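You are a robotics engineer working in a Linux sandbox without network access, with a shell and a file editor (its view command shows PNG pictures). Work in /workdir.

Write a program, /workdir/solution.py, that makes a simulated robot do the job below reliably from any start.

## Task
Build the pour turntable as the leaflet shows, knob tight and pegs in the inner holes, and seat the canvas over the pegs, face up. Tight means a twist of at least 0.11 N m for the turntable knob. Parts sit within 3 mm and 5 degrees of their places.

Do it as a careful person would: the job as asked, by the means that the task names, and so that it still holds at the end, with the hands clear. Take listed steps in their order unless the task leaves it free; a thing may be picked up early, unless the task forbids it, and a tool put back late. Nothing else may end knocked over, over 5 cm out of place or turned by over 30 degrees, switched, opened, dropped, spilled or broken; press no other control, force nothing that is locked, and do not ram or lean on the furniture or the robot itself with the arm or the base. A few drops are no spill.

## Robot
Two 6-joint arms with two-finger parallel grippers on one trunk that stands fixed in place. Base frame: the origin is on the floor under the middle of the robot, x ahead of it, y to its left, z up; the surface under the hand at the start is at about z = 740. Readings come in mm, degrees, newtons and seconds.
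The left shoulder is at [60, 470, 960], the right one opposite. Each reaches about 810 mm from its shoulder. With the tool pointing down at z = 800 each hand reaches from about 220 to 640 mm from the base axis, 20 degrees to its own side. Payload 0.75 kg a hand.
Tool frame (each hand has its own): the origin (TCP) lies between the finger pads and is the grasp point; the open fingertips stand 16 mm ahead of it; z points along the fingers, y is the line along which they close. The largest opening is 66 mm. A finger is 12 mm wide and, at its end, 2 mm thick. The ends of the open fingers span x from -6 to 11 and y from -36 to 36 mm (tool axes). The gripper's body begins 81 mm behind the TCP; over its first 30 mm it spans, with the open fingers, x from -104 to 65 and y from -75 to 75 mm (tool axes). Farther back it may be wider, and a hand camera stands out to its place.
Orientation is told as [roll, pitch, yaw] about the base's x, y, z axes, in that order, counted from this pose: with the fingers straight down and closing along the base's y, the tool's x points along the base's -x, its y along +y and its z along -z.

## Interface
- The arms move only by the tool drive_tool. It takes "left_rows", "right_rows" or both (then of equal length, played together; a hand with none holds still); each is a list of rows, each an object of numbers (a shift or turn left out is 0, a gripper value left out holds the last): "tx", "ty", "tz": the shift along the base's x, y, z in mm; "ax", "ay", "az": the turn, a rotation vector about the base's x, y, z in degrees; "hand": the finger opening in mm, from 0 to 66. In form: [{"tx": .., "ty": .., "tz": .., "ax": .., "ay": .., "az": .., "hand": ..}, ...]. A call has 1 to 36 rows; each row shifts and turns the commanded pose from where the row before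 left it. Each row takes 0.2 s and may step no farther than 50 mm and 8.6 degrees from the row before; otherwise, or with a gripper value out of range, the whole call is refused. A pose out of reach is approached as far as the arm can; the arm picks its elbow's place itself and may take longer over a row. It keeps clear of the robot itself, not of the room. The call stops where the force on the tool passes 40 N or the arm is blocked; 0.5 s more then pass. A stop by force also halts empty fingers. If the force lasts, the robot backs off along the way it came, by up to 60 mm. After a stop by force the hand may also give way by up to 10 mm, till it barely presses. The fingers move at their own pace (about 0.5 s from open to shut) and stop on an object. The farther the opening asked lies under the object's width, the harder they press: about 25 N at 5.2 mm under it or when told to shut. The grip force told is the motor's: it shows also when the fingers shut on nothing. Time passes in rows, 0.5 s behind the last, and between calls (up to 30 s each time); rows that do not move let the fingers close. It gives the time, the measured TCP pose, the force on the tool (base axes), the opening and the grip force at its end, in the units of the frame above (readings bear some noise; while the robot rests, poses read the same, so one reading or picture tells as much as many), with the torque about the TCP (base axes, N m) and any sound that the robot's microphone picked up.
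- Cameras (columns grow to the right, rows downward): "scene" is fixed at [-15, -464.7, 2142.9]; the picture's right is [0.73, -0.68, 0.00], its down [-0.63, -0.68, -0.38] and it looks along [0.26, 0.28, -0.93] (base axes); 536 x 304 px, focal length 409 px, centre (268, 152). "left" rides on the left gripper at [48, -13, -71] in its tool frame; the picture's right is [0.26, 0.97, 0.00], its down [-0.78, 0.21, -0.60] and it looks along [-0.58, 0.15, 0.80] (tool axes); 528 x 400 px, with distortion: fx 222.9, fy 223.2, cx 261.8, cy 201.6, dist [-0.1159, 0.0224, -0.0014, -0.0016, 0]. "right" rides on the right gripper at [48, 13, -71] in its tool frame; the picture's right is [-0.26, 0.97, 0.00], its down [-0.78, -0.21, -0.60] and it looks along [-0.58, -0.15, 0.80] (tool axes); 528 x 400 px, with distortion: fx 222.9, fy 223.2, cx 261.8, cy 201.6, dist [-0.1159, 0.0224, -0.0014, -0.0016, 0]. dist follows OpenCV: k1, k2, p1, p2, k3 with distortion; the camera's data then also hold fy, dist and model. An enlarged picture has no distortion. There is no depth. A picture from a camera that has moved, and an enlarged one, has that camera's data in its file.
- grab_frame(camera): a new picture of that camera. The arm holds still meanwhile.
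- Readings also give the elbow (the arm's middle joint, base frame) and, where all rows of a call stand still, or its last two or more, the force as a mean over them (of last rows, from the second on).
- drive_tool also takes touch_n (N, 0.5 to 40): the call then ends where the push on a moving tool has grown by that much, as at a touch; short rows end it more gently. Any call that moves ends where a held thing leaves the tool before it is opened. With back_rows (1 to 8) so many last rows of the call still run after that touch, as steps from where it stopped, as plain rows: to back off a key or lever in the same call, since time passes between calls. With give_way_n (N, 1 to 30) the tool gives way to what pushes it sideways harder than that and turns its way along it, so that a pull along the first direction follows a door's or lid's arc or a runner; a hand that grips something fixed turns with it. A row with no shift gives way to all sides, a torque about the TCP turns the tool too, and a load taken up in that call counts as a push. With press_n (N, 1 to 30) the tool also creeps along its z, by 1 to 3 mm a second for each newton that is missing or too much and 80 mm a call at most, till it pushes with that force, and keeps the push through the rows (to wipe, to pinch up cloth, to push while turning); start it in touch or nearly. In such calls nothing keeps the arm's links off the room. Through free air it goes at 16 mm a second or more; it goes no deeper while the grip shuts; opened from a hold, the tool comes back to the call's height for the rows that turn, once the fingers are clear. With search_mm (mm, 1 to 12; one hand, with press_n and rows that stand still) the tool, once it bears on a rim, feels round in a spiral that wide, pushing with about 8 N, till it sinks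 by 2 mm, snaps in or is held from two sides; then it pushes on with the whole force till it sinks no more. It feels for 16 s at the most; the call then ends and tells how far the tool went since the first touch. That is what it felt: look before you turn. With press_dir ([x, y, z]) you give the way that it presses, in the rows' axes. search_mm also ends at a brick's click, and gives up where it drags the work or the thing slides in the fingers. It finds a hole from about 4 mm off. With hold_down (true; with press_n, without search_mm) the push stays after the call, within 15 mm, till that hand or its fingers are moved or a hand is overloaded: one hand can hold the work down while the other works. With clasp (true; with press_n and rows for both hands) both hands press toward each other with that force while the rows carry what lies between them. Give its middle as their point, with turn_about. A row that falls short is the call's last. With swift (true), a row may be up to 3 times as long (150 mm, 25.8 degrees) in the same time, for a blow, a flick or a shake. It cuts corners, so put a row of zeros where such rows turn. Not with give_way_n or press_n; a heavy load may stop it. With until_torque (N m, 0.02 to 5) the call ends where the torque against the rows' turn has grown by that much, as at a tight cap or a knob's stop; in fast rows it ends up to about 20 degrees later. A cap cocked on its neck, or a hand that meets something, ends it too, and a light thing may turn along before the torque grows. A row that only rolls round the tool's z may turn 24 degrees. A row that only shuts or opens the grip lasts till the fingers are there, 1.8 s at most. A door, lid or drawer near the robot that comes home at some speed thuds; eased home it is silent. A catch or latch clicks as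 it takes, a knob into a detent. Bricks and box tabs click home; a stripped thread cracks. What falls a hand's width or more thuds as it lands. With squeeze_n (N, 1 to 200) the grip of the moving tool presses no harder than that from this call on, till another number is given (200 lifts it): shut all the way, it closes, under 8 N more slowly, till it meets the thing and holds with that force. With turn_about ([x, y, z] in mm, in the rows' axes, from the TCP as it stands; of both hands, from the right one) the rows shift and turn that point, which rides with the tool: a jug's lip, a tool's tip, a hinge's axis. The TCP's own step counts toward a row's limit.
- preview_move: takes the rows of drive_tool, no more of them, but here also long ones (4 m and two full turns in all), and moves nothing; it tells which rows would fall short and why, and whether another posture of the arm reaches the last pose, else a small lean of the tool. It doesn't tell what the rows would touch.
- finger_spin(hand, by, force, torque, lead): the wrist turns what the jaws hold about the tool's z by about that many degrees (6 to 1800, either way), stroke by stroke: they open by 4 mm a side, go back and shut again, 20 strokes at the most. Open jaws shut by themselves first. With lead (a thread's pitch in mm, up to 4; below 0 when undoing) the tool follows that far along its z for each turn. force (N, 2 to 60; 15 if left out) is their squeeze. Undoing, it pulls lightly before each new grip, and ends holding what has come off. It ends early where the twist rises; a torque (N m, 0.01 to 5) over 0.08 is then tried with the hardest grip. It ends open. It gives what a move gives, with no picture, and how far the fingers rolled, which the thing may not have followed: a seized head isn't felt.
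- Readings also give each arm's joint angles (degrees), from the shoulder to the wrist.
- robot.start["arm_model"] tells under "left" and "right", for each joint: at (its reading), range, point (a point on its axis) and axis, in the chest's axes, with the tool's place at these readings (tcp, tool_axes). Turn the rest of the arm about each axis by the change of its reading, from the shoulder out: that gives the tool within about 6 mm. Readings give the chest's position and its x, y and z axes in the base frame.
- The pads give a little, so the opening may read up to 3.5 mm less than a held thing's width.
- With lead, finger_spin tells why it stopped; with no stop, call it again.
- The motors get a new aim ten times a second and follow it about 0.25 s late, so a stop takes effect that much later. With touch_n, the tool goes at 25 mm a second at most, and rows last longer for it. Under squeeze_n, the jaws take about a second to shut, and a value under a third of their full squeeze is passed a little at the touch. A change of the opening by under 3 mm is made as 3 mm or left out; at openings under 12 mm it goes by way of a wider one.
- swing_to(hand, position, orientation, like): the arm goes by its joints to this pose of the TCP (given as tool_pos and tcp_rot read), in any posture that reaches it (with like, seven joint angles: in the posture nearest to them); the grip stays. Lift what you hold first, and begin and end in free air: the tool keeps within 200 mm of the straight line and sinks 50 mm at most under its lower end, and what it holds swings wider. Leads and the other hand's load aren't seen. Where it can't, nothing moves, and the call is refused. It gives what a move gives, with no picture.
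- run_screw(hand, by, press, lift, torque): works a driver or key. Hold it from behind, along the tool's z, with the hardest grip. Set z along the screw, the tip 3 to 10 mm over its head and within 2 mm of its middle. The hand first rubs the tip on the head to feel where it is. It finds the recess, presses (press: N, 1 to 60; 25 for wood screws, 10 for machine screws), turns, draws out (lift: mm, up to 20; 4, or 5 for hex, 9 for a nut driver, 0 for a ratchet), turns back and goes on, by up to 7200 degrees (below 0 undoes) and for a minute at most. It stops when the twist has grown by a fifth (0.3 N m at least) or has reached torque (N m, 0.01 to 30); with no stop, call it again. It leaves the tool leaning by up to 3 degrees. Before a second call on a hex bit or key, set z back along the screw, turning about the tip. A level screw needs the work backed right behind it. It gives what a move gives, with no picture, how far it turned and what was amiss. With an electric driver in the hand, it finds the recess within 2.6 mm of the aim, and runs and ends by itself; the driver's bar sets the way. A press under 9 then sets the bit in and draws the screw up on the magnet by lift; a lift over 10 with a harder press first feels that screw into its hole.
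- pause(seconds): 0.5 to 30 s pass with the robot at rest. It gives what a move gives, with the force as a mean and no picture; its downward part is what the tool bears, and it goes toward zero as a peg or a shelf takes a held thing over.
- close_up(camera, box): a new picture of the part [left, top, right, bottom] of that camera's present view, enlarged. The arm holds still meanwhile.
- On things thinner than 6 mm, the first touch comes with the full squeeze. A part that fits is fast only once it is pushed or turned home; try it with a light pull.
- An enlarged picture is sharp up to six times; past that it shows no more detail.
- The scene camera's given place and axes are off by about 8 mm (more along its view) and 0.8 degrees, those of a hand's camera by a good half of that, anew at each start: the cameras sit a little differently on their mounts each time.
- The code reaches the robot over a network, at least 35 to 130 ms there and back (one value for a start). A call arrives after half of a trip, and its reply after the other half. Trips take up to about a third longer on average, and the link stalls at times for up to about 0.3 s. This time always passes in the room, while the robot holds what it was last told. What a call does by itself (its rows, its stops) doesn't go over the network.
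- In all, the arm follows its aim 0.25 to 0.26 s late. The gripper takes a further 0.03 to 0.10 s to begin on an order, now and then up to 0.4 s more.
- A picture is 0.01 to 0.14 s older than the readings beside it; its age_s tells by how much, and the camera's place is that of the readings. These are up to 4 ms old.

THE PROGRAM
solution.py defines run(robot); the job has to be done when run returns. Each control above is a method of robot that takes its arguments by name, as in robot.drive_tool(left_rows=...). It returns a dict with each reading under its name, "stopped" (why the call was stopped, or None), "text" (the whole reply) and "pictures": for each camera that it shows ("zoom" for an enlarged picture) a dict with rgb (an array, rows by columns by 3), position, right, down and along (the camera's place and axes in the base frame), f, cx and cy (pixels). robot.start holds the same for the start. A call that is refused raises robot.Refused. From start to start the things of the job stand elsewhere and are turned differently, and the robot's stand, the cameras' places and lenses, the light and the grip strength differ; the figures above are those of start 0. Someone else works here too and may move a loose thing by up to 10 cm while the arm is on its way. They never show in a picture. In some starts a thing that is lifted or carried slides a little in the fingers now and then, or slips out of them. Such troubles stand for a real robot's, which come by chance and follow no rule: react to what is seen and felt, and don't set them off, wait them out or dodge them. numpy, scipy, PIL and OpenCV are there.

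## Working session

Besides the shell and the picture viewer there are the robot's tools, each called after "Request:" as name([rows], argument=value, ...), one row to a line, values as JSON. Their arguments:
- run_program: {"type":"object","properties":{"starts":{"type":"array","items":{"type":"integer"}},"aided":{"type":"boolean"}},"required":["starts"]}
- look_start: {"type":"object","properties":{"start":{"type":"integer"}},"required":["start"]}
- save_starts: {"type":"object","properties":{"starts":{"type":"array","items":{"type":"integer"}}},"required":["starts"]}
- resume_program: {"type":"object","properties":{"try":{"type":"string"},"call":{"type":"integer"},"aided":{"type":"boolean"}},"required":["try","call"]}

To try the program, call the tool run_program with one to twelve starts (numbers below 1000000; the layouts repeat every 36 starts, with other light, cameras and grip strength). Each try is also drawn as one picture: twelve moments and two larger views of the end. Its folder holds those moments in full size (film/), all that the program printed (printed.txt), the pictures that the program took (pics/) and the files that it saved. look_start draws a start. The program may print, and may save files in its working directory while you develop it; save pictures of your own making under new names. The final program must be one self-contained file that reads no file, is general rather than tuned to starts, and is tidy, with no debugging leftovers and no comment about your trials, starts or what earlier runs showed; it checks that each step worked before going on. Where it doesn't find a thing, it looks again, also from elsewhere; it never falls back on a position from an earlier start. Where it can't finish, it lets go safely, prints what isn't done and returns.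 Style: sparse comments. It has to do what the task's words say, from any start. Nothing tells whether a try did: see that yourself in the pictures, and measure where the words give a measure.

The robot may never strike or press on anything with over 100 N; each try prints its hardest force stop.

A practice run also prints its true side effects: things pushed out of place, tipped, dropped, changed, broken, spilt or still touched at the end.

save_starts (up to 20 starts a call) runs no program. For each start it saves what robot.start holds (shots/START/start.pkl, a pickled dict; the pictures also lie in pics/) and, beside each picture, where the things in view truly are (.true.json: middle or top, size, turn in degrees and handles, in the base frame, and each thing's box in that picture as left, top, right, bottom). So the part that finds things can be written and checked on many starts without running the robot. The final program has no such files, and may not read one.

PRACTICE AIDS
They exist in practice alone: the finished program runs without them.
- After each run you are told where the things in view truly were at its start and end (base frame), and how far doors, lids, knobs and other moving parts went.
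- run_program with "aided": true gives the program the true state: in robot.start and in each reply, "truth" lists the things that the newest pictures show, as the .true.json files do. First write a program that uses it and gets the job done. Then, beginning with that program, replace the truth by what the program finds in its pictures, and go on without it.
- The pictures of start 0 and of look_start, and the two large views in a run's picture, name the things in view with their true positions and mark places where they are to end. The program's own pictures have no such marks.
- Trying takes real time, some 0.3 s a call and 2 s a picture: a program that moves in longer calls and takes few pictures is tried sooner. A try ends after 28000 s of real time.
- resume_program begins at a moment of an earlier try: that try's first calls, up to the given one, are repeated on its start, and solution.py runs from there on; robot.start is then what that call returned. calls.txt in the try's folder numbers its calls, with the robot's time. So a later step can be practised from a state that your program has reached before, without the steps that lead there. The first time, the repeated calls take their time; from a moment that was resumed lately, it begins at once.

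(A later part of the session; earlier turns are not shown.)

```bash
cd /workdir && cat src/i_job.py
```

```text
# ---------------------------------------------------------------- building the turntable

# Height of each part's underside on the spindle, and the part that it is lined up with.
STACK = {'bearing': (29, 'base'), 'hub': (40.7, 'base'), 'blue arm': (67.4, 'hub'), 'silver arm': (67.4, 'blue arm'),
         'collar': (79.4, 'base'), 'knob': (101, 'base')}
ROUND = ('bearing', 'collar', 'peg')
STROKE = 145 * DEG
# The twist to be read at the knob: twice what counts as tight, and the wrist's friction on top.
TIGHT = 0.27


def around_hole(x):
    return np.vstack([circle(4.5, 12, 8, x)[0], [(x + dx, y, 12) for dx in (-30, 30) for y in (-10, 10)]])


class Builder(Handler):
    station, tight = np.inf, False

    def prepare(self):
        for arm in self.arms:
            arm.glide([arm.joints(shift(z=max(1020 - arm.pose[2, 3], 0)) @ arm.pose), arm.park], hand=OPEN)
        for arm in self.arms:
            arm.swing(arm.park)
        for _ in range(3):
            if self.look_over():
                break

    def look_over(self):
        """Calibrate both arms and find everything. False if a landmark has been moved meanwhile."""
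        base, canvas = self.part['base'], self.part['canvas']
        self.world.clear()
        self.margin, self.bearings = dict.fromkeys(self.arms, WIDE_BERTH), {}
        self.search([base, canvas])
        before, self.bearings = self.bearings, {}
        self.calibrate(self.right, [(base, 240), (base, 220), (base, 240), (base, 200), (base, 240)])
        self.calibrate(self.left, [(canvas, 300), (canvas, 280), (base, 260), (canvas, 280), (base, 240)])
        self.place_battens()
        self.part['battens'].checked = True
        with contextlib.suppress(Trouble):
            self.search([thing for thing in self.world.things if thing.kind in LOOSE])
        return all(norm(self.bearings.get(thing, 0) - before[thing]) < 0.3 * DEG for thing in (base, canvas) if thing in before)

    def look_near(self, arm, T, thing, sigma, focus=None):
        """Measure a part of the turntable from pose T, or from as near to it as the held thing allows."""
        bodies, views = self.world.bodies(), []
        for dx, dy in itertools.product(range(-90, 91, 30), repeat=2):
            q = arm.joints(shift(dx, dy) @ T)
            if arm.strain(q) < np.inf and self.room(arm, arm.tool(q), bodies, 12, load=arm.load) > 10:
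                views.append((np.hypot(dx, dy) / 100 + 4 * max(0.55 - self.shows(arm, q, thing, focus), 0), q))
        views = [q for cost, q in sorted(views, key=lambda view: view[0])[:2] if cost < 2.1]
        for q in views + [None]:
            if q is not None:
                self.go(arm, q=q)
            elif not self.go_view(arm, thing, 220, focus=focus):
                break
            sight = self.see(arm, thing, sigma, focus=focus)
            if sight:
                level = shift(*sight.pose[:2, 3], thing.pose[2, 3]) @ spin(z=yaw_of(sight.pose))
                mark = Mark(level, np.r_[sigma[:2], spread(0, 60, 60, 0.6)[2:]])
                self.world.add_view(mark, arm, sight.q, sight.seen, sight.info)
                self.world.adjust()
                self.follow(thing, mark.pose)
                top = apply(mark.pose, (0, 0, thing.shape.high[2]))
                return shift(*top[:2], thing.pose[2, 3]) @ spin(z=yaw_of(mark.pose))
        return None

    def find_turntable(self, arm):
        """Look for the base, and for the way in which what is on it is turned."""
        base = self.part['base']
        thing = next((self.part[kind] for kind in ('blue arm', 'hub') if self.is_on(self.part[kind])), base)
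        tried = []
        for attempt in range(4):
            if attempt == 2 or not base.known:
                base.forget()
                self.search([base])
            if self.go_view(arm, thing, 230, unlike=tried):
                tried.append(arm.want)
                widest = 0 if thing is base else 84 if thing.kind != 'hub' and not self.is_on(self.part['silver arm']) else 36
                turns = sorted(range(-widest, widest + 1, 12), key=abs)
                sigma = spread(1, 0.1 if thing is base else 6, 5, 0.6)
                sight = self.see(arm, thing, None, [(thing.pose @ spin(z=a * DEG), sigma) for a in turns], enough=0.6)
                if sight:
                    return self.follow(thing, sight.pose)
        raise Trouble('the turntable could not be made out')

    def follow(self, thing, T):
        """Take over the place and the turn that were measured on a part of the turntable."""
        base, hub = self.part['base'], self.part['hub']
        if thing is not base:
            hub.local = hub.local @ spin(z=wrap(yaw_of(T) - yaw_of(thing.pose)))
        if thing is base or norm(T[:2, 3] - base.pose[:2, 3]) > 1.5:
            base.rest(shift(*T[:2, 3], TABLE) @ spin(z=yaw_of(base.pose)))
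            base.checked = True

    def seats(self, kind):
        """The poses in which a part may sit on the spindle, with their costs."""
        height, support = STACK[kind]
        yaws = {'blue arm': range(0, 360, 90), 'silver arm': (90, 270)}.get(kind, range(0, 360, 15))
        T = shift(*self.part['base'].pose[:2, 3], TABLE + height) @ spin(z=yaw_of(self.part[support].pose))
        return [(0, T @ spin(z=yaw * DEG)) for yaw in yaws]

    def can_slide(self, ways, gone=()):
        """Along which of the ways the base has room, once some things are gone."""
        start, room = self.part['base'].pose[:2, 3], self.free_room([*self.turntable(), *gone])
        return room(start + np.linspace(0, 1, 20)[:, None, None] * ways).min(0) >= min(88, room(start) - 2)

    def base_spot(self):
        """Where the base should stand so that both arms reach it, and the loose things in its way there."""
        base, shoulders = self.part['base'], [arm.shoulder[:2] for arm in self.arms]
        loose = [thing for thing in self.world.standing() if thing.kind in LOOSE and thing.mark]
        start = base.pose[:2, 3]
        spots = np.array([start, *itertools.product(range(280, 600, 8), range(-330, 100, 8))])
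        way = spots - start
        cost = ((np.maximum(norm(spots - shoulders[1]) - 530, 0) / 22) ** 2 + norm(way) / 100 + (norm(way) > 0)
                + (np.maximum(norm(spots - shoulders[0]) - 660, 0) / 50) ** 2 + (np.maximum(360 - spots[:, 0], 0) / 30) ** 2)
        cost += 100 * ~self.can_slide(way, loose)
        for kind, wanted in (('canvas', 180), ('leaflet', 135)):
            if self.part[kind].mark:
                P = apply(inv(self.part[kind].pose), np.c_[spots, np.full(len(spots), self.part[kind].pose[2, 3] + 5)])
                cost += (np.maximum(wanted - self.part[kind].shape.solids[0].distance(P), 0) / 20) ** 2
        blocked = []
        for thing in loose:
            P = apply(thing.pose, thing.shape.cloud)[:, None, :2] - start
            along = np.clip((P * way).sum(2) / (norm(way) ** 2 + 1e-9), 0, 1)
            blocked.append((norm(P - along[..., None] * way).min(0) < np.minimum(95, norm(P).min() - 2)))
            cost += 1.5 * blocked[-1] + 0.5 * (norm(P - way).min(0) < 125)
        k = cost.argmin()
        return spots[k], [thing for thing, hit in zip(loose, blocked) if hit[k]]

    def check_base(self):
        base = self.part['base']
        if not base.checked and self.is_on(self.part['hub']):
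            self.find_turntable(self.right)
        elif not base.checked:
            self.inspect(base)

    def slide_base(self, way):
        """Slide the base, which is too heavy to lift, along a way or a good part of it. False if there is no hold."""
        base = self.part['base']
        base.grip = [GRIPS['base'], *(grip for kind, grip in HANDLES.items() if self.is_on(self.part[kind]))][-1]
        goals = [(8 * (1 - share), shift(*way * share) @ base.pose) for share in (1, 0.7, 0.4)]
        hold = self.plan(base, goals, self.arms, 0, limit=40)
        if hold is None:
            return False
        self.take(base, hold)
        self.tight = False  # if it is dragged by the knob, that may turn
        arm, way = hold.arm, hold.goal[:2, 3] - base.pose[:2, 3]
        for leg in (way + FLEX * unit(way), -FLEX * unit(way)):
            arm.straight(shift(*leg) @ arm.tool(arm.want), 6)
        base.rest(self.resting(base, base.pose))
        self.release(arm, hold.opening, stand_off(base))
        return True

    def place_base(self):
        """Bring the base to where the knob and the canvas can be put on."""
        base = self.part['base']
        for _ in range(10):
            self.check_base()
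            start, (spot, blockers) = base.pose[:2, 3], self.base_spot()
            if norm(spot - start) < 12:
                self.station = start
            if norm(self.station - start) < 15:
                return
            if blockers:
                self.move_aside(blockers[0], self.arms if blockers[0].kind == 'peg' else [self.right], (start, spot))
            elif not self.slide_base(spot - start):
                self.station = start
                return
        self.station = base.pose[:2, 3]
        raise Trouble('the base could not be brought within reach')

    def make_room(self, thing):
        """Slide the base away from a thing that cannot be reached beside it. False if that would not help."""
        table, start = self.turntable(), self.part['base'].pose[:2, 3]
        if self.is_perched(thing, thing.pose) or self.grip_cost(thing, table, []) > 20:
            return False
        ways = np.vstack([circle(length, 0, 12)[0][:, :2] for length in (45, 85, 130)])
        reach = np.min([norm(start + ways - arm.shoulder[:2]) for arm in self.arms], axis=0)
        ways = ways[self.can_slide(ways) & (reach < 640)]
        costs = [norm(way) / 30 + self.grip_cost(thing, table, [(part.shape, shift(*way) @ part.pose) for part in table])
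                 for way in ways]
        if min(costs, default=np.inf) > 25 or not self.slide_base(ways[np.argmin(costs)]):
            return False
        self.check_base()
        return True

    def lay_ready(self):
        """Fetch the knob into the right hand's reach, and other things out from where the cross of arms will be."""
        knob, collar, parts = self.part['knob'], self.part['collar'], [self.part[kind] for kind in STACK]
        with contextlib.suppress(Trouble):
            if knob.known and self.plan(knob, self.seats('knob'), [self.right], 35) is None:
                self.move_aside(knob, [self.right])
        for thing in [collar, knob] + self.pegs:
            centre = shift(*self.part['base'].pose[:2, 3], TABLE)
            if thing.known and norm(thing.middle - centre[:3, 3]) < 190:
                crosses = [[(SHAPES[kind], centre @ shift(z=STACK[kind][0]) @ spin(z=(yaw + 90 * (kind == 'blue arm')) * DEG))
                            for kind in ('hub', 'blue arm', 'silver arm', 'knob')] for yaw in (0, 30, 60)]
                if np.median([self.grip_cost(thing, parts, cross) for cross in crosses]) > 10:
                    with contextlib.suppress(Trouble):
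                        self.move_aside(thing, self.arms if thing.kind == 'peg' else [self.right])

    def turn_table(self, angle):
        """Turn the cross of arms by the end of one of them."""
        centre, best = self.part['base'].pose[:3, 3], (np.inf,)
        turned = lambda a: shift(*centre) @ spin(z=a) @ shift(*-centre)
        bars = [bar for bar in (self.part['blue arm'], self.part['silver arm']) if self.is_on(bar)]
        riders = [thing for thing in self.world.things if thing in bars or thing.holder in bars]
        bodies, pegs = self.world.bodies(riders), self.world.bodies(set(self.world.things) - set(riders) | set(bars))
        for bar, end, x, lean, arm in itertools.product(bars, (0, np.pi), (122, 58), (0, 15, 30), self.arms):
            for flip in (0, np.pi):
                R = facing(yaw_of(bar.pose) + end + flip, lean * np.cos(flip) * DEG)
                T = pinch(R, apply(bar.pose @ spin(z=end), (x, 0, 7)), bar.pose[2, 3])
                cost = max(self.effort(arm, turned(angle * t) @ T, bodies, 44, 50, 0) for t in (0, 0.33, 0.67, 1))
                roll = arm.joints(turned(angle) @ T)[5] - arm.joints(T)[5]
                if cost < best[0] and abs(roll) < np.pi and self.room(arm, T, pegs, 9, 20) > 4:
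                    best = (cost, arm, T)
        if best[0] > 50:
            raise Trouble('the turntable cannot be turned')
        _, arm, T = best
        self.go(arm, T @ shift(z=-55), width=44)
        arm.straight(T @ shift(z=-30), 5)
        if arm.creep(T, PINCH, T[:3, 2], pace=3) < 3 and arm.fingers(14) > 16.5:
            start = arm.tool(arm.want)
            arm.play([arm.joints(turned(a) @ start) for a in np.linspace(0, angle, int(abs(angle) / (2.5 * DEG)) + 2)[1:]])
            self.part['hub'].local = self.part['hub'].local @ spin(z=wrap(yaw_of(arm.pose) - yaw_of(T)))
        self.release(arm, 44, 55)
        self.find_turntable(arm)

    @staticmethod
    def is_on(thing):
        return isinstance(thing.holder, Thing)

    def best_turn(self, plan, angles):
        """The Hold that a plan gives, and the turn of the cross that it needs first."""
        hub, best = self.part['hub'], (np.inf, None, 0)
        start = hub.local
        for angle in angles if self.is_on(self.part['blue arm']) else (0,):
            extra = (angle != 0) * 3 + abs(angle) / 90
            if extra + 3 < best[0]:
                hub.local = start if angle == 0 else start @ spin(z=angle * DEG)
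                hold = plan()
                if hold and hold.cost + extra < best[0]:
                    best = (hold.cost + extra, hold, angle * DEG)
        hub.local = start
        return best[1:]

    def fetch(self, thing, goals, arms, rise):
        """Pick a thing up so that it can be put at one of the goals; make room or shift it if there is no such hold."""
        angles = (0, 30, -30, 60, -60, 90, -90) + (135, -135, 180) * (thing.kind == 'peg')
        for _ in range(8):
            if not thing.checked:
                self.inspect(thing)
            lane = (self.part['base'].pose[:2, 3], self.station)
            perched = self.is_perched(thing, thing.pose)
            hold, angle = self.best_turn(lambda: self.plan(thing, goals(), arms, rise), (0,) if perched else angles)
            if hold and not angle:
                self.pick(thing, hold)
                return hold
            if hold is None:
                hold, angle = self.best_turn(lambda: self.aside_plan(thing, arms, lane), (0, 25, -25, 45))
            if angle:
                self.turn_table(np.clip(angle, -np.pi / 2, np.pi / 2))
            elif hold or not self.make_room(thing):
                self.move_aside(thing, arms, lane)
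                self.place_base()
        raise Trouble(f'there is no way to bring the {thing.kind} to its place')

    def fit_on(self, hold, support, entry, focus=None, enough=3.0):
        """Line the held thing up with a part of the turntable and lower it to its goal, which is returned."""
        arm, thing, relative = hold.arm, hold.arm.held, inv(support.pose) @ hold.goal
        over = lambda goal: shift(z=entry + 25) @ goal @ inv(thing.local)
        sigma = spread(0.3, 0.1, 1.5, 0.5) if support.kind == 'base' else spread(1, 4, 1.5, 0.5)
        for _ in range(4):
            found = self.look_near(arm, over(support.pose @ relative), support, sigma, focus)
            if found is None:
                self.find_turntable(arm)
                continue
            goal = found @ relative
            self.go(arm, over(goal))
            self.see_held(arm)
            height = self.sink(arm, goal, entry, 5, enough)
            seating = thing.kind == 'peg' and height < enough
            for force in (14, 21) if seating else ():
                arm.press(thing.local[:3, 3], force)
                self.check_grip(arm)
                height = thing.pose[2, 3] - goal[2, 3]
                if height < 0.5:
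                    break
            arm.ease()
            if seating or 'arm' in thing.kind and height < enough:  # these can give way in the fingers
                self.see_held(arm, needed=False)
                height = max(height, thing.pose[2, 3] - goal[2, 3] - 1.5) + 10 * (tilt_of(thing.pose) > 9 * DEG)
            if height < 3:
                return goal
            arm.straight(over(shift(*(thing.pose - goal)[:2, 3]) @ goal), 5)
            self.see_held(arm)
        raise Trouble(f'the {thing.kind} does not go into its place')

    def fell_at(self, thing, place):
        return thing.mark is not None and norm(thing.pose[:2, 3] - place[:2]) < 12

    def confirm(self, arm, thing):
        """See a part that should now be on the turntable, from elsewhere too if need be."""
        tried = []
        for again in (False, True, True):
            if again and self.go_view(arm, thing, 190, unlike=tried):
                tried.append(arm.want)
            if sight := self.see(arm, thing, spread(1.5, 0.1 if thing.kind in ROUND else 2, 2.5, 2.5)):
                return sight
        thing.forget()
        raise Trouble(f'the {thing.kind} is not on the turntable')

    def stack(self, kind):
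        thing, base, arm, (seat, support) = self.part[kind], self.part['base'], self.right, STACK[kind]
        holder = self.part['hub'] if 'arm' in kind else base
        self.place_base()
        if self.fell_at(thing, base.pose[:3, 3]):
            goal = thing.pose
            self.go_view(arm, thing, 220)
        else:
            hold = self.fetch(thing, lambda: self.seats(kind), self.arms, TIP_TOP - seat + 25)
            arm, goal = hold.arm, self.fit_on(hold, self.part[support], TIP_TOP - seat)
        thing.fix(holder, inv(holder.pose) @ shift(*base.pose[:2, 3], TABLE + seat) @ spin(z=yaw_of(goal)))
        thing.checked = True
        if arm.held:
            self.release(arm, arm.opening, TIP_TOP - seat + 20)
        seen = self.confirm(arm, thing).pose
        if seen[2, 3] - TABLE - seat > 4 or tilt_of(seen) > 5 * DEG:
            thing.local = inv(holder.pose) @ seen
            raise Trouble(f'the {kind} has not gone all the way down')

    def start_knob(self):
        """Set the knob on the spindle and give it most of a turn."""
        knob, base, arm = self.part['knob'], self.part['base'], self.right
        hold = self.fetch(knob, lambda: self.seats('knob'), [arm], 35)
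        goal = min((T for _, T in self.seats('knob')), key=lambda T: abs(arm.joints(T @ inv(knob.local))[5] + 135 * DEG))
        goal = self.fit_on(hold._replace(goal=goal), base, 0)
        start = arm.tool(arm.want) @ knob.local
        helix = [shift(z=-a / 360) @ start @ spin(z=-a * DEG) for a in range(8, 273, 8)]
        arm.play([arm.joints(T @ inv(knob.local)) for T in helix], level=True)
        knob.fix(base, shift(z=goal[2, 3] - TABLE))
        arm.held = None
        arm.fingers(46)

    def twist(self, arm):
        """Turn the gripped knob through one stroke, in small steps once it resists. True if it is tight."""
        while not arm.roll(STROKE, until_torque=0.12):
            if 'torque' not in arm.stopped:
                raise Trouble(f'the hand was stopped at the knob: {arm.stopped}')
            slack = 0
            while slack < 8 and arm.want[5] < HIGH[5]:
                arm.roll(arm.want[5] + 1.5 * DEG)
                if arm.torque[2] > TIGHT:
                    return True
                slack += arm.torque[2] < 0.14
            if arm.want[5] > STROKE - 10 * DEG:
                break
        return False

    def tighten(self):
        knob, base, arm = self.part['knob'], self.part['base'], self.right
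        self.place_base()
        if self.fell_at(knob, base.pose[:3, 3]):
            knob.fix(base, shift(z=STACK['knob'][0]))
        if not self.is_on(knob):
            self.start_knob()
        over = lambda: pose(facing(yaw_of(arm.pose) + np.pi), knob.pose[:3, 3] + 14 * UP)
        if norm(arm.pose[:3, 3] - over()[:3, 3]) > 20:
            self.go(arm, q=np.r_[arm.joints(shift(z=40) @ over())[:5], -STROKE], width=46)
        for _ in range(12):
            arm.roll(-STROKE)
            sight = self.see(arm, knob, spread(0.7, 0.1, 1.5, 1.5))
            if sight is None or tilt_of(sight.pose) > 4 * DEG:
                self.release(arm, 50, 50)
                knob.forget()
                raise Trouble('the knob has not taken the thread')
            self.follow(base, sight.pose)
            knob.local = shift(z=sight.pose[2, 3] - TABLE)
            arm.creep(over(), PINCH * UP)
            arm.settle(over(), PINCH * UP)
            self.tight = 29 < arm.fingers(0) < 36 and self.twist(arm)
            arm.fingers(46)
            if self.tight:
                self.release(arm, 46, 50)
                if knob.local[2, 3] > 97:
                    raise Trouble('the knob jams before it is down on the collar')
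                return self.find_turntable(arm)
        raise Trouble('the knob does not get tight')

    def free_holes(self):
        holes = [(self.part[kind], x) for kind in ('blue arm', 'silver arm') for x in (-INNER_HOLE, INNER_HOLE)]
        return [(bar, x) for bar, x in holes if not any(peg.holder is bar and peg.local[0, 3] * x > 0 for peg in self.pegs)]

    def set_peg(self, peg):
        place = lambda hole: apply(hole[0].pose, (hole[1], 0, 0))
        hole = next((hole for hole in self.free_holes() if self.fell_at(peg, place(hole))), None)
        if hole:
            arm = min(self.arms, key=lambda arm: norm(place(hole) - arm.shoulder))
            self.go_view(arm, peg, 200)
        else:
            goals = lambda: [(0, bar.pose @ shift(x, 0, 12 - STEM) @ spin(z=yaw * DEG))
                             for bar, x in self.free_holes() for yaw in range(0, 360, 20)]
            hold = self.fetch(peg, goals, self.arms, 35)
            arm, hole = hold.arm, min(self.free_holes(), key=lambda hole: norm(place(hole) - hold.goal[:3, 3]))
            self.fit_on(hold, hole[0], STEM, around_hole(hole[1]), 6)
        peg.fix(hole[0], shift(hole[1], 0, 12 - STEM))
        if arm.held:
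            self.release(arm, arm.opening, 50)
        self.press_home(arm, peg)

    def press_home(self, arm, peg):
        """Measure a peg against the arm that it is in, and press it again while it stands proud or askew."""
        bar, local = peg.holder, peg.local
        for force in (20, 28, None):
            sight = self.confirm(arm, peg)
            below = self.see(arm, bar, spread(1, 3, 1.5, 0.6), focus=around_hole(local[0, 3]))
            if below:
                self.follow(bar, below.pose)
            off, info = gap((below or bar).pose @ local, sight.pose)[3:], sight.info[3:, 3:]
            proud = info[2] @ off / info[2, 2] if below else off[2] - 2
            if proud < 2.2 and tilt_of(sight.pose) < 4 * DEG:
                return
            holds = self.holds(peg, self.arms)
            if force is None or not holds:
                raise Trouble('a peg does not go home')
            arm = holds[0].arm
            self.take(peg, holds[0])
            arm.press(peg.local[:3, 3], force)
            arm.ease()
            peg.fix(bar, local)
            self.release(arm, arm.opening, 50)

    def set_pegs(self):
        """Set the pegs one by one; one that gives trouble waits until the others are in."""
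        for peg in [peg for peg in self.pegs if self.is_on(peg) and peg.doubtful]:
            arm = min(self.arms, key=lambda arm: norm(peg.middle - arm.shoulder))
            self.go_view(arm, peg, 190)
            self.press_home(arm, peg)
            peg.doubtful = False
        while loose := [peg for peg in self.pegs if not self.is_on(peg)]:
            peg = min(loose, key=lambda peg: (peg.doubtful, not peg.known, peg.known and -peg.pose[1, 3]))
            self.place_base()
            peg.doubtful = True
            self.set_peg(peg)
            peg.doubtful = False
```

```bash
cd /workdir && ls runs/059_start60/ && cat runs/059_start60/printed.txt | tail -30 && cat dev/t63.py && cat dev/off.py && cat dev/x14.py && cat dev/hooks.py
```

```text
calls.txt
creeps.pkl
film
film.png
joints.pkl
log.txt
ov
pics
printed.txt
solution.py
state_0000.bin
state_0042.bin
state_0098.bin
state_0131.bin
state_0204.bin
state_0275.bin
state_0329.bin
state_0387.bin
state_0437.bin
state_0550.bin
state_0611.bin
state_0646.bin
state_0764.bin
state_0833.bin
state_0936.bin
state_0955.bin
Trying again: the peg cannot be reached.
Trying again: there is no way to carry the canvas to the pegs.
Trying again: there is no way to carry the canvas to the pegs.
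Trying again: there is no way to carry the canvas to the pegs.
Trying again: there is no way to carry the canvas to the pegs.
Trying again: there is no way to carry the canvas to the pegs.
Stopped: there is no way to carry the canvas to the pegs. Not done: seating the canvas.
exec(open('/workdir/dev/off.py').read())
job = state('/workdir/runs/056_start25/state_0759.bin')
peg = [p for p in job.pegs if not job.is_on(p)][0]
job.inspect=lambda t: None; job.lift_canvas=lambda: None; job.lay_canvas_back=lambda: None
for xy in ((627,77),(640,80),(600,82),(660,80)):
    peg.rest(shift(*xy,TABLE)); peg.checked=True
    t=time.time(); print(xy, job.grip_cost(peg, job.turntable(), [])); job.uncover_plan(peg); print(time.time()-t)
import sys, pickle, types, time
sys.path.insert(0, '/workdir/dev')
import glob
exec(''.join(open(f).read() for f in sorted(glob.glob('/workdir/src/*.py'))) + open('/workdir/dev/hooks.py').read())
_S['f'] = sys.stdout
import layout
class Dummy:
    start = {}
    class Refused(Exception): pass
def state(path): return _load(Dummy(), open(path, 'rb').read())
def fresh(s):
    """A job with the true layout of start s."""
    r = Dummy(); r.start = pickle.load(open(f'/workdir/shots/{s}/start.pkl', 'rb')); r.start.setdefault('stopped', None); r.start.setdefault('text', '')
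    return Job(r)
def experiment(robot):
    job = resumed(robot)
    job.attempt(job.set_pegs, 6)
    canvas = job.part['canvas']
    job.inspect(canvas); _log('CANVAS before', tr('canvas')); job.edge = job.line_up(); _log('edge', job.edge[:4])
    job.lift_canvas(); job.lay_canvas_back(); job.inspect(canvas); _log('CANVAS laid back', tr('canvas'))
    job.attempt(job.seat_canvas, 3)
    job.finish()


# ================================================================ dev hooks
import pickle as _pk, time as _time, traceback as _tb, os as _os
np.set_printoptions(precision=1, suppress=True, linewidth=200)
_NM = {'base': 'turntable base', 'bearing': 'thrust bearing', 'hub': 'turntable hub', 'blue arm': 'blue turntable arm', 'silver arm': 'silver turntable arm',
       'collar': 'brass collar', 'peg': 'canvas peg', 'canvas': 'class canvas', 'knob': 'turntable knob'}
_H = {'base': 50, 'bearing': 6, 'hub': 16.5, 'blue arm': 6, 'silver arm': 6, 'collar': 6, 'peg': 22, 'canvas': 8.5, 'knob': 7}
_S = dict(n=0, truth=[], f=None, depth=0, pic=None, k=0, clock=0, fits=[], t0=_time.time(), job=None, last=None)
def _log(*a):
    _S['f'].write(f"{_S['n']:4d} " + ' ' * _S['depth'] + ' '.join(str(x) for x in a) + '\n'); _S['f'].flush()
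def _err(kind, T):
    c = [t for t in _S['truth'] if t['name'] == _NM.get(kind)]
    if not c: return ''
    m = apply(T, (0, 0, _H[kind])); t = min(c, key=lambda t: norm(m - t['centre']))
    per = 180 if 'arm' in kind else 90 if kind in ('hub', 'canvas') else 0
    return f"err {m - t['centre']}" + (f" yaw {wrap(yaw_of(T) / DEG - t['yaw'], per):.1f}" if per else '') + f" tilt {tilt_of(T) / DEG:.1f}/{t['tilt']}"
class _Robot:
    def __init__(s, r): s._r = r; s.start = r.start; s.Refused = r.Refused; _S['truth'] = r.start.get('truth', [])
    def __getattr__(s, name):
        f = getattr(s._r, name)
        def call(**k):
            t0 = _time.time()
            try: r = f(**k); _S['in'] = _S.get('in', 0) + _time.time() - t0
            except s._r.Refused as e: _log('REFUSED', name, e); raise
            _S['n'] += 1; _S['clock'] = r.get('clock', _S['clock']); _S['last'] = r
            if r.get('truth'): _S['truth'] = r['truth']
            if r.get('stopped'): _log('STOPPED', r['stopped'])
            extra = [l for l in r['text'].split('\n') if any(w in l.lower() for w in ('sound', 'heard', 'thud', 'click', 'short', 'left the', 'slip'))]
            if extra or name == 'finger_spin': _log('TEXT', extra if name != 'finger_spin' else [l for l in r['text'].split('\n') if not l.startswith(('left_', 'right_', 'chest', 'truth'))][:6])
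            return r
        return call
def _wrap(cls, name, after=None, before=None):
    f = getattr(cls, name)
    def g(s, *a, **k):
        if before: _log(name, before(s, *a, **k)); _S['depth'] += 1
        try: r = f(s, *a, **k)
        except Trouble as e:
            if not getattr(e, 'seen', 0): _log('TROUBLE', e); e.seen = 1
            raise
        finally: _S['depth'] -= bool(before)
        if after:
            t = after(s, r, *a, **k)
            if t: _log(name, t)
        return r
    setattr(cls, name, g)
_locate = locate
def locate(picture, shape, expected, cov, hidden):
    fit = _locate(picture, shape, expected, cov, hidden); _S['fits'].append((picture, shape, expected, cov, hidden, fit)); return fit
def _overlay(kind):
    fits, _S['fits'] = _S['fits'], []
    if not fits: return 'no picture'
    picture, shape, expected, cov, hidden, fit = max(fits, key=lambda f: f[5].share if f[5] else -1)
    im = cv2.resize(picture.rgb[..., ::-1], None, fx=1.5, fy=1.5, interpolation=cv2.INTER_CUBIC); keep = None
    for T, col in ((expected, (0, 0, 255)),) + (((fit.pose, (0, 255, 0)),) if fit else ()):
        P = apply(T, shape.seen_from(inv(T)[:3, 3])[0]); hid = hidden(P); uv = (picture.project(P[~hid]) + .5) * 1.5 - .5
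        for u, v in uv[::1 if col[1] else 3]: cv2.circle(im, (int(np.clip(u, -99, 9999) * 16), int(np.clip(v, -99, 9999) * 16)), 12, col, -1, cv2.LINE_AA, 4)
    _os.makedirs('ov', exist_ok=True); nm = f"ov/{_S['n']:04d}_{kind.replace(' ', '')}"
    cv2.imwrite(nm + '.jpg', im)
    T = fit.pose if fit else expected; P = shape.edges_from(inv(T)[:3, 3])[0]
    _pk.dump(dict(rgb=picture.rgb, f=picture.f, centre=picture.centre, expected=expected, cov=cov, pose=fit and fit.pose, share=fit and fit.share, kind=kind,
                  hiders=getattr(hidden, 'others', None)), open(nm + '.pkl', 'wb'))
    return f"share {fit.share:.2f} n {fit.count} d {norm(fit.pose[:3, 3]):.0f} off {norm(gap(expected, fit.pose)[3:]):.1f}" if fit else 'no fit'
_hider = Worker.hider
def _hider2(s, arm, q, thing):
    h = _hider(s, arm, q, thing); o = h.__closure__[0].cell_contents
    names = {id(v): k for k, v in SHAPES.items()}
    h.others = [(M, names.get(id(sh), round(arm.width)), g) for M, sh, g in o]; return h
Worker.hider = _hider2
_wrap(Worker, 'see', lambda s, r, arm, thing, *a, **k: f"{arm.name[0]} {thing.kind} {_overlay(thing.kind)} " + (_err(thing.kind, r.pose) if r else 'FAILED') +
      (f" moved {gap(thing.local, inv(arm.pose) @ r.pose) * (57.3, 57.3, 57.3, 1, 1, 1)}" if r and thing.holder is arm else ''))
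_wrap(Worker, 'see_fingers', lambda s, r, arm, e: f"{_overlay('fingers')} cam {arm.errors[12:] * (57.3, 57.3, 57.3, 1, 1, 1)}")
_wrap(Worker, 'learn', lambda s, r, arm, thing, *a, **k: f"{thing.kind} {thing.pose[:3, 3]} {_err(thing.kind, thing.pose)}")
_wrap(Worker, 'calibrate', lambda s, r, arm, *a: f"{arm.name} dq {arm.errors[:6] / DEG} sag {(arm.errors[6:12] / DEG).round(2).tolist()}", lambda s, arm, *a: arm.name)
_wrap(Worker, 'read_map', lambda s, r, *a: ' '.join(f"{t.kind[:4]}{t.middle[:2].round().astype(int).tolist() if t.known else '?'}" for t in s.world.things if t.kind not in ('platform', 'battens') and t.holder is None))
_wrap(Worker, 'inspect', None, lambda s, t: t.kind)
_lean = lambda T: np.degrees(np.arccos(-T[2, 2]))
_wrap(Handler, 'plan', lambda s, r, thing, *a, **k: f"{thing.kind} " + (f"{r.arm.name} cost {r.cost:.1f} lean {_lean(r.tool):.0f} open {r.opening} q {(r.arm.joints(r.tool) / DEG).round()} -> {r.goal[:3, 3].round()} q {(r.arm.joints(r.goal @ inv(thing.pose) @ r.tool) / DEG).round()}" if r else 'none'))
_wrap(Handler, 'take', lambda s, r, thing, hold: f"width {hold.arm.width}")
_wrap(Handler, 'push', None, lambda s, t, h: f'{t.kind} {h.cost:.1f} {h.goal[:3, 3]}')
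_wrap(Handler, 'move_aside', None, lambda s, t, *a: t.kind)
_note = Arm.note
def _note2(s, reply):
    aim = getattr(s, 'aim', None); r = _note(s, reply)
    if aim is not None: _S.setdefault('joints', []).append((_S['n'], s.side, inverse(s.shoulder, aim), s.q, s.want, s.force, _S['clock'], s.held and s.held.kind))
    return r
Arm.note = _note2
_creep = Arm.creep
def _creep2(s, T, point, way=-UP, **k):
    t = []; play = s.play
    def play2(*a, **kk):
        r = play(*a, **kk); e = s.miss(T, point); ah = e[3:] @ way
        t.append((ah, norm(e[3:] - ah * way), -s.force @ way, norm(s.force - (s.force @ way) * way), norm(e[:3]) / DEG)); return r
    s.play = play2
    try: r = _creep(s, T, point, way, **k)
    finally: del s.play
    if t:
        t = np.array(t); g = k.get('guided', 0); i = max(np.searchsorted(-t[:, 0], -g) - 1, 0); f = lambda v: ' '.join(f'{x:.1f}' for x in v)
        _log(f"creep -> {r:.1f} n {len(t)} entry: lat {f(t[max(i - 2, 0):i + 1, 1])} ang {t[i, 4]:.1f} F0 {np.median(t[:i + 1, 2]):.1f} after: maxlat {t[i:, 1].max():.1f} maxFxy {t[i:, 3].max():.1f} maxF {t[i:-2, 2].max(initial=0):.1f} end F {f(t[-3:, 2])}")
        _S.setdefault('creeps', []).append((_S['n'], t))
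    return r
Arm.creep = _creep2
_rub = Arm.rub
def _rub2(s, point, *a, **k):
    t = []; play = s.play; p0 = apply(s.pose, point)
    def play2(*a, **kk):
        r = play(*a, **kk); d = apply(s.pose, point) - p0; t.append(f'({d[0]:.1f},{d[1]:.1f},{d[2]:.1f}|{s.force[2]:.0f})'); return r
    s.play = play2
    try: r = _rub(s, point, *a, **k)
    finally: del s.play
    _log('rub', r, ' '.join(t)); return r
Arm.rub = _rub2
_wrap(Job, 'attempt', None, lambda s, step, *a, **k: f"{getattr(step, '__name__', None) or step.args} t={_S['clock']:.0f} real={_time.time() - _S['t0']:.0f}")
_wrap(Job, 'set_peg', None, lambda s, peg: _save(s) or '')
_wrap(Job, 'measure_seat', lambda s, r: f"{r[:3, 3]} {yaw_of(r) / DEG:.1f} {tr('blue arm', 'peg')}")
_misfit = misfit
def misfit(T, goal):
    r = _misfit(T, goal); _log('seated', np.array(r), gap(goal, T) * (57.3, 57.3, 57.3, 1, 1, 1), tr('canvas', 'base')); return r
_wrap(Arm, 'swing', lambda s, r, q: s.name)
_wrap(Job, 'base_spot', lambda s, r: norm(s.station - s.part['base'].pose[:2, 3]) > 15 and f"{s.part['base'].pose[:2, 3]} -> {r[0]} {[t.kind for t in r[1]]}")
_wrap(Job, 'twist', lambda s, r, arm: f"{r} q6 {arm.q[5] / DEG:.0f} Tz {arm.torque[2]} F {arm.force} {tr('knob', 'base')}")
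_wrap(Job, 'turn_table', None, lambda s, a: a / DEG)
_init = Job.__init__
_pk_Hold = Hold
def _init2(s, robot): _init(s, robot); _S['job'] = s
Job.__init__ = _init2
import io as _io, base64 as _b64, zlib as _zl
def _save(job):
    class P(_pk.Pickler):
        def persistent_id(s, o):
            if o is job.robot: return 'robot'
            if isinstance(o, type) and globals().get(o.__name__) is o: return 'g:' + o.__name__
            if isinstance(o, Shape): return 's:' + next(k for k, v in SHAPES.items() if v is o)
    slim = lambda p: dict(p, rgb=np.zeros(p['rgb'].shape, np.uint8))
    for arm in job.arms: arm.lens = slim(arm.lens)
    f = _io.BytesIO(); P(f).dump((job, {k: slim(p) for k, p in job.robot.start['pictures'].items()}, _S['n']))
    open(f"state_{_S['n']:04d}.bin", 'wb').write(_zl.compress(f.getvalue()))
def _load(robot, data):
    class U(_pk.Unpickler):
        def persistent_load(s, i): return robot if i == 'robot' else globals()[i[2:]] if i[0] == 'g' else SHAPES[i[2:]]
    job, pictures, _S['n'] = U(_io.BytesIO(_zl.decompress(data))).load()
    robot.start = dict(robot.start, pictures=pictures); _S['job'] = job
    job.__dict__.setdefault('tight', True); job.__dict__.setdefault('bearings', {})
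    for a in job.arms: a.__dict__.setdefault('adrift', True); a.__dict__.setdefault('source', None)
    for t in job.world.things: t.__dict__.setdefault('doubtful', False); t.__dict__.setdefault('handled', True); t.__dict__.setdefault('leads', []); t.mark and t.mark.__dict__.setdefault('eye', t.mark.pose[:3, 3] + 2000 * UP); t.__dict__.setdefault('bad_holds', []); t.__dict__.setdefault('grip', GRIPS.get(t.kind))
    return job
def resumed(robot):
    start = robot.start
    off = lambda job: sum(norm(forward(a.shoulder, a.q)[0][:3, 3] - start[a.name + '_tool_pos']) for a in job.arms)
    job = _load(robot, _b64.b64decode(min(_STATES, key=lambda s: off(_load(robot, _b64.b64decode(s))))))
    _log('resumed', off(job)); return job
_attempt = Job.attempt
def _attempt2(s, *a, **k):
    _save(s)
    try: return _attempt(s, *a, **k)
    except Trouble: raise
    except Exception as e: _log('CRASH', repr(e), [(f.name, f.lineno) for f in _tb.extract_tb(e.__traceback__) if f.name != 'g']); raise
Job.attempt = _attempt2
def shot(arm, name, P=None, margin=25):
    pic, _ = arm.snap(apply(arm.pose, [(0, 0, 10), (10, 20, 16), (-10, -20, 16)]) if P is None else P, margin)
    if pic: cv2.imwrite(f"x_{_S['n']:04d}_{name}.jpg", pic.rgb[..., ::-1])
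def tr(*names): return [(t['centre'], t['yaw'], t['tilt']) for name in names for t in _S['truth'] if t['name'] == _NM[name]]
_run = run
def run(robot):
    _S.update(n=0, depth=0, t0=_time.time(), f=open('log.txt', 'w'))
    try: globals().get('experiment', _run)(_Robot(robot))
    except Exception as e: _log('CRASH', repr(e), [(f.name, f.lineno) for f in _tb.extract_tb(e.__traceback__) if f.name != 'g']); print(repr(e)[:200])
    if _S['job']: _save(_S['job'])
    _pk.dump(_S.pop('joints', 0), open('joints.pkl', 'wb')); _pk.dump(_S.pop('creeps', 0), open('creeps.pkl', 'wb'))
    _log('END', f"t={_S['clock']:.0f} real={_time.time() - _S['t0']:.0f} in calls {_S['in']:.0f}")
_wrap(Job, 'make_room', lambda s, r, t: f"-> {r}", lambda s, t: t.kind)
_wrap(Job, 'slide_base', None, lambda s, way: way)
_wrap(Handler, 'uncover_plan', lambda s, r, t: f"-> " + (f"{r.arm.name} cost {r.cost:.1f} lean {_lean(r.tool):.0f} at {r.tool[:3, 3]} q {r.arm.joints(r.tool) / DEG} goal {r.goal[:3, 3]}" if r else 'none'), lambda s, t: t.kind)
_look_over = Job.look_over
def _look_over2(s):
    seen = []; search = s.search
    def search2(*a, **k):
        try: return search(*a, **k)
        finally: seen.append(dict(s.bearings))
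    s.search = search2
    try: r = _look_over(s)
    finally: del s.search
    _log('look_over', r, [round(float(norm(seen[-1].get(t, 0) - seen[0].get(t, 0)) / DEG), 2) for t in (s.part['base'], s.part['canvas'])]); return r
Job.look_over = _look_over2
```

```bash
cd /workdir && cat src/e_world.py src/c_shapes.py
```

```text
# ---------------------------------------------------------------- what is known of the room

def spread(tilt, yaw, across, height):
    """Standard deviations about and along the room's axes, from degrees and mm."""
    return np.array([tilt * DEG, tilt * DEG, yaw * DEG, across, across, height])


def turned_cov(R, sigma):
    """Covariance, in the axes R, of standard deviations that are given in the outer axes."""
    A = np.kron(np.eye(2), R.T)
    return A @ np.diag(np.square(sigma)) @ A.T


class Mark:
    """A thing's pose on the table for as long as it stays put, with every view of it."""

    def __init__(self, T, sigma):
        self.pose, self.first, self.cov = T, T, turned_cov(T[:3, :3], sigma)
        self.prior = np.linalg.inv(self.cov)
        self.views = []
        self.eye = T[:3, 3] + 2000 * UP  # if the height is wrong, the thing lies on the line to this point


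class Thing:
    def __init__(self, kind):
        self.kind, self.shape, self.grip = kind, SHAPES[kind], GRIPS.get(kind)
        self.mark = self.holder = self.local = None
        self.checked = self.doubtful = self.handled = False
        self.bad_holds, self.leads = [], []

    @property
    def known(self):
        return self.holder.known if isinstance(self.holder, Thing) else bool(self.mark or self.holder)

    @property
    def pose(self):
        return self.mark.pose if self.holder is None else self.holder.pose @ self.local

    @property
    def middle(self):
        return apply(self.pose, (0, 0, min(self.shape.high[2] / 2, 35)))

    def rides_on(self, other):
        return self.holder is other or isinstance(self.holder, Thing) and self.holder.rides_on(other)

    def rest(self, T, sigma=spread(0.2, 60, 60, 0.4)):
        self.mark, self.holder, self.checked = Mark(T, sigma), None, False

    def fix(self, holder, local):
        self.mark, self.holder, self.local = None, holder, local

    def forget(self):
        self.mark, self.holder, self.checked = None, None, False


class SceneCamera:
    name, sigma = 'scene', np.array([0.8 * DEG] * 3 + [8, 8, 14])

    def __init__(self, data):
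        self.told = axes_pose(data['right'], data['down'], data['along'], data['position'])
        self.errors = np.zeros(6)

    def camera(self, q=None):
        return self.told @ step(self.errors)

    def twists(self, q):
        return frame_twists(self.camera())


def frame_twists(T):
    """The turn, and the shift at the room's origin, for each of a frame's six ways to move."""
    R = T[:3, :3].T
    return np.block([[R, np.cross(T[:3, 3], R)], [0 * R, R]])


class World:
    """The things' poses, and the errors of the arms and cameras, fitted to all views together."""

    def __init__(self, eyes, things):
        self.eyes, self.things = eyes, things
        ends = np.cumsum([len(eye.sigma) for eye in eyes])
        self.columns = {eye: np.arange(end - len(eye.sigma), end) for eye, end in zip(eyes, ends)}
        self.sigma = np.concatenate([eye.sigma for eye in eyes])
        self.clear()

    def clear(self):
        """Forget all that has been seen."""
        self.marks, self.finger_views, self.cov = [], [], np.diag(self.sigma ** 2)
        for eye in self.eyes:
            eye.errors = np.zeros(len(eye.sigma))
        for thing in self.things:
            if thing.kind != 'platform':
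                thing.forget()

    @staticmethod
    def slopes(eye, q, T):
        """How a pose T, as the eye sees it, changes with the eye's errors."""
        twists, R = eye.twists(q), T[:3, :3]
        return -np.c_[twists[:, :3] @ R, (np.cross(twists[:, :3], T[:3, 3]) + twists[:, 3:]) @ R].T

    def doubt(self, eye, q, T):
        J, k = self.slopes(eye, q, T), self.columns[eye]
        return J @ self.cov[np.ix_(k, k)] @ J.T

    def add_view(self, mark, eye, q, seen, info):
        if mark not in self.marks:
            self.marks.append(mark)
        mark.views.append((eye, q, seen, info))

    def adjust(self, rounds=3):
        n = len(self.sigma)
        for _ in range(rounds):
            H, g = np.zeros((n + 6 * len(self.marks),) * 2), np.zeros(n + 6 * len(self.marks))

            def add(k, J, miss, info):
                info = info / (1 + miss @ info @ miss / 25)
                H[np.ix_(k, k)] += J.T @ info @ J
                g[k] += J.T @ info @ miss

            H[:n, :n] = np.diag(self.sigma ** -2)
            g[:n] = np.concatenate([eye.errors for eye in self.eyes]) / self.sigma ** 2
            for arm, seen, info in self.finger_views:
                T = arm.pose
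                add(self.columns[arm][-6:], self.slopes(arm, arm.q, T)[:, -6:], gap(seen, inv(arm.camera()) @ T), info)
            for i, mark in enumerate(self.marks):
                k = n + 6 * i + np.arange(6)
                H[np.ix_(k, k)] += mark.prior
                g[k] += mark.prior @ gap(mark.first, mark.pose)
                for eye, q, seen, info in mark.views:
                    add(np.r_[self.columns[eye], k], np.c_[self.slopes(eye, q, mark.pose), np.eye(6)],
                        gap(seen, inv(eye.camera(q)) @ mark.pose), info)
            cov = np.linalg.inv(H)
            x = -cov @ g
            for eye in self.eyes:
                eye.errors = eye.errors + x[self.columns[eye]]
            for i, mark in enumerate(self.marks):
                k = slice(n + 6 * i, n + 6 * i + 6)
                mark.pose, mark.cov = mark.pose @ step(x[k]), cov[k, k]
        self.cov = cov[:n, :n]

    def standing(self, skip=()):
        return [thing for thing in self.things if thing.known and thing not in skip and not isinstance(thing.holder, Arm)]

    def bodies(self, skip=()):
        """What stands in the room, ready for clearances()."""
        return [(inv(thing.pose), thing.pose[:3, 3], thing.shape) for thing in self.standing(skip)]


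def clearances(bodies, points, room, far):
    """The distance from the points to each body that is nearer than far."""
    found = [far]
    low, high = points.min(0), points.max(0)
    for into, origin, shape in bodies:
        if norm(origin - np.clip(origin, low, high)) < shape.radius + far + 5:
            P = apply(into, points)
            near = ((P > shape.low - far - 5) & (P < shape.high + far + 5)).all(1)
            if near.any():
                found.append(min((solid.distance(P[near]) - room[near]).min() for solid in shape.solids))
    return np.minimum(found, far)


# ---------------------------------------------------------------- shapes

class Solid:
    """A convex body."""

    def __init__(self, corners):
        self.corners = np.array(corners, float)
        planes = np.unique(ConvexHull(self.corners).equations.round(5), axis=0)
        self.normals, self.offsets = planes[:, :3].T, planes[:, 3]

    def distance(self, P):
        return (P @ self.normals + self.offsets).max(-1)

    def blocks(self, eye, P, grow):
        a, b = eye @ self.normals + self.offsets - grow, P @ self.normals + self.offsets - grow
        t = a / np.where(np.abs(a - b) < 1e-9, 1e-9, a - b)
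        enter = np.where(a > 0, np.where(b < 0, t, 2), 0).max(1)
        return enter < np.where((a <= 0) & (b > 0), t, 1).min(1)


def circle(r, z, n, x=0.0, y=0.0):
    a = np.arange(n) * 2 * np.pi / n
    return np.c_[x + r * np.cos(a), y + r * np.sin(a), z + 0 * a], np.c_[-np.sin(a), np.cos(a), 0 * a]


def line(a, b, n):
    a, b = np.array(a, float), np.array(b, float)
    return a + (np.arange(n)[:, None] + 0.5) / n * (b - a), np.tile(unit(b - a), (n, 1))


def drum(r, z0, z1, top=None):
    n = 40 if r > 20 else 20
    return Solid(np.r_[circle(r, z0, n)[0], circle(top or r, z1, n)[0]])


def block(x, y, z):
    return Solid(list(itertools.product(x, y, z)))


class Shape:
    """Solids, and edges: rings (r, z, points, fillet[, x, y]), flanks (r, z0, z1, points), lines (a, b, points)."""

    def __init__(self, solids, rings=(), flanks=(), lines=()):
        self.solids, self.flanks = solids, flanks
        edges = [circle(*ring[:3], *ring[4:]) for ring in rings] + [line(*ends) for ends in lines]
        edges = edges or [(solid.corners, solid.corners) for solid in solids]
        self.P, self.D = (np.vstack(part) for part in zip(*edges))
        self.fillet = np.zeros(len(self.P))
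        fillets = [ring[3] for ring in rings for _ in range(ring[2])]
        self.fillet[:len(fillets)] = fillets
        self.cloud = np.vstack([self.P[::3]] + [solid.corners for solid in solids])
        self.radius, self.low, self.high = norm(self.cloud).max(), self.cloud.min(0), self.cloud.max(0)

    def hides(self, eye, P, grow):
        hidden = np.zeros(len(P), bool)
        for solid in self.solids:
            hidden |= solid.blocks(eye, P, grow)
        return hidden

    def edges_from(self, eye):
        """All edge points and their directions, and which of them show."""
        side = unit(np.cross(self.D, self.P - eye))
        facing = (side * (unit(self.P * (1, 1, 0)) + np.sign(self.fillet)[:, None] * UP)).sum(1)
        edges = [(self.P + (np.abs(self.fillet) * np.sign(facing))[:, None] * side, self.D)]
        shows = [(self.fillet == 0) | (np.abs(facing) > 0.95)]
        distance, bearing = norm(eye[:2]), np.arctan2(eye[1], eye[0])
        for (r, z0, z1, n), way in itertools.product(self.flanks, (-1, 1)):
            a = bearing + way * np.arccos(min(r / distance, 1))
            edges.append(line((r * np.cos(a), r * np.sin(a), z0), (r * np.cos(a), r * np.sin(a), z1), n))
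            shows.append(np.full(n, distance > 1.5 * r))
        P, D = (np.vstack(part) for part in zip(*edges))
        return P, D, np.concatenate(shows) & ~self.hides(eye, P, -0.25)

    def seen_from(self, eye):
        P, D, shows = self.edges_from(eye)
        return P[shows], D[shows]


def outline_of(corners, z, n):
    return [((*corners[i - 1], z), (*corners[i], z), n) for i in range(len(corners))]


SIGNS = ((1, 1), (1, -1), (-1, -1), (-1, 1))
TIP_TOP, INNER_HOLE, STEM, CANVAS_REST = 100.0, 92.8, 10.4, 45.0


def base_shape():
    dome = Solid(np.vstack([circle(r, z, 40)[0] for r, z in ((72, 10), (72, 20.5), (15, 24))]))
    return Shape([drum(79, 1, 18.8), dome, drum(15, 10, 28.9), drum(5, 20, 91), drum(4, 88, 99)],
                 rings=[(77, 16.7, 120, 3), (77, 4.7, 60, -3), (15, 28.9, 30, 0), (3, TIP_TOP, 16, 0), (5, 91, 16, 0)],
                 flanks=[(5, 30, 88, 18), (80, 5, 16, 2)])


def ring_shape(r, bore):
    return Shape([drum(r, 0, 12)], [(r, 12, 60, 0), (r, 0, 60, 0), (bore, 12, 30, 0)], [(r, 1, 11, 6)])


def hub_shape(boss=27.0, flange=9.0, top=27.0, bore=5.4, near=11.3, far=18.5):
    lugs = [[(s * near, t * near), (s * far, t * near), (s * far, t * far), (s * near, t * far)] for s, t in SIGNS]
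    return Shape([drum(55, 1, flange), drum(boss, 0, top)]
                 + [block((s * near, s * far), (t * near, t * far), (20, 33)) for s, t in SIGNS],
                 rings=[(55, flange, 80, 0), (55, 1, 50, 0), (boss, top, 50, 0), (bore, top, 20, 0)],
                 flanks=[(boss, 12, 24, 4)], lines=[edge for lug in lugs for edge in outline_of(lug, 33, 4)])


def bar_shape(notch_up, notch=10.5, bore=6.0, hole=4.5, inner=INNER_HOLE, outer=118.2):
    top = 6 if notch_up else 12
    lines = []
    for s, t in SIGNS:
        lines += [((s * notch, t * 10, z), (s * 130, t * 10, z), n) for z, n in ((12, 30), (0, 12))]
    for s in (-1, 1):
        lines += [((s * 130, -10, 12), (s * 130, 10, 12), 8), ((-notch, s * 10, top), (notch, s * 10, top), 6)]
        lines += [((s * notch, -10, 12), (s * notch, 10, 12), 8)] * notch_up
    solids = [block((s * notch, s * 130), (-10, 10), (0, 12)) for s in (-1, 1)]
    return Shape(solids + [block((-12, 12), (-10, 10), (top - 6, top))], lines=lines,
                 rings=[(bore, top, 24, 0)] + [(hole, 12, 20, 0, x, 0) for x in (-outer, -inner, inner, outer)])


def peg_shape(r=11.5, low=STEM, high=34.4, pin=40.9, thin=4.0, stem=4.0):
    return Shape([drum(r, low, high - 0.5), drum(thin, 0, pin), drum(thin, pin, 44, 0.5)],
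                 rings=[(r - 0.8, high - 0.8, 50, 0.8), (r, low, 50, 0), (thin, pin, 14, 0), (thin, high, 14, 0),
                        (stem, 1, 12, 0)],
                 flanks=[(r, 13, 31, 12), (thin, 35, 40, 3), (stem, 2, 9, 4)])


def canvas_shape(half=101.5, low=0.0, high=17.0):
    square = [(s * half, t * half) for s, t in SIGNS]
    return Shape([block((-half, half), (-half, half), (0, 17))],
                 lines=outline_of(square, high, 50) + outline_of(square, low, 25))


SHAPES = {
    'base': base_shape(),
    'bearing': ring_shape(17, 5.5),
    'hub': hub_shape(),
    'blue arm': bar_shape(True),
    'silver arm': bar_shape(False),
    'collar': ring_shape(13, 5.45),
    'knob': Shape([drum(17, 1.3, 12.5), drum(16, 12.5, 14, 15.7)],
                  [(15.7, 14, 60, 0), (17.05, 12.5, 60, 0.002), (17.05, 1.3, 60, 0)], [(17.05, 2, 11, 6)]),
    'peg': peg_shape(),
    'canvas': canvas_shape(),
    'battens': Shape([block((-110, 110), (s * 41, s * 59), (0, 45)) for s in (-1, 1)]),
    'rack': Shape([block((-100, 100), (-16, 16), (0, 15))]),
    'leaflet': Shape([Solid([(x, y, z) for y in (-215, 215) for x, z in ((-3, 0), (200, 0), (180, 270), (200, 270))])]),
    # The robot's platform, with the room that the robot keeps from itself.
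    'platform': Shape([Solid([(x, y, z) for y in (-650, 650)
                              for x, z in ((-300, 0), (155, 0), (174, 30), (174, 99), (152, 119), (-300, 119))])]),
}

# Height at which a thing is pinched, lowest height for the fingertips, and its width there.
GRIPS = {'bearing': (7, 2.2, 34), 'collar': (7, 2.2, 26), 'knob': (8, 2.5, 34), 'hub': (19, 11.5, 54),
         'blue arm': (7, 2.2, 20), 'silver arm': (7, 2.2, 20), 'peg': (25, 17, 23), 'base': (50, 34, 10)}
# The same for the base once that part is on it.
HANDLES = {'bearing': (58, 44, 10), 'hub': (86, 76, 10), 'blue arm': (89, 82, 10), 'collar': (86, 82, 26), 'knob': (100, 94, 34)}

PAD = 4.5
# Along a finger: z, x from, x to, thickness.
FINGER = ((16, -0.5, 9.5, 2), (0, -6, 13, 7), (-20, -13, 17, 13), (-40, -20, 23, 21), (-76, -29, 29, 23))


def finger_edges(width):
    lines = []
    for s in (-1, 1):
        y = width / 2 + 0.2
        lines += [((0.6, s * y, 16), (8.4, s * y, 16), 8),
                  ((-1.09, s * (y + 0.19), 14), (-10.75, s * (y + 2.82), -14), 16),
                  ((9.8, s * (y + 2.14), 14), (14.4, s * (y + 12.33), -9), 16)]
    return Shape([], lines=lines)


@functools.lru_cache(None)
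def finger_shape(width):
    return Shape([Solid([(x, s * (width / 2 + y), z) for z, x0, x1, thick in FINGER[i:i + 2]
                         for x in (x0, x1) for y in (0, thick)]) for s in (-1, 1) for i in range(4)])


@functools.lru_cache(None)
def hand_points(side, width):
    """Points on a hand's surface in its tool frame, and the extra room that each needs."""
    points = []
    for z, s in itertools.product((16, 11, 5, -2, -10, -20, -30, -42, -54, -66), (-1, 1)):
        x0, x1, thick = (np.interp(-z, [-row[0] for row in FINGER], [row[k] for row in FINGER]) for k in (1, 2, 3))
        points += [(x, s * (width / 2 + y), z, max(-z / 20, 0))
                   for x in np.linspace(x0, x1, 3 if z > -25 else 5) for y in (0, thick)]
    for x, y, z in (((-32, 32), (-75, 75), (-78, -105)), ((-107, -50), (-25, 25), (-95, -142)),
                    ((40, 65), (-side * 27, side), (-62, -92)), ((-32, 32), (-32, 32), (-140, -235))):
        grid = [np.linspace(a, b, int(abs(b - a) / 18) + 2) for a, b in (x, y, z)]
        points += [(*p, 5) for p in itertools.product(*grid) if p[0] in x or p[1] in y or p[2] == z[0]]
    points = np.array(points)
    return points[:, :3], points[:, 3]
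```

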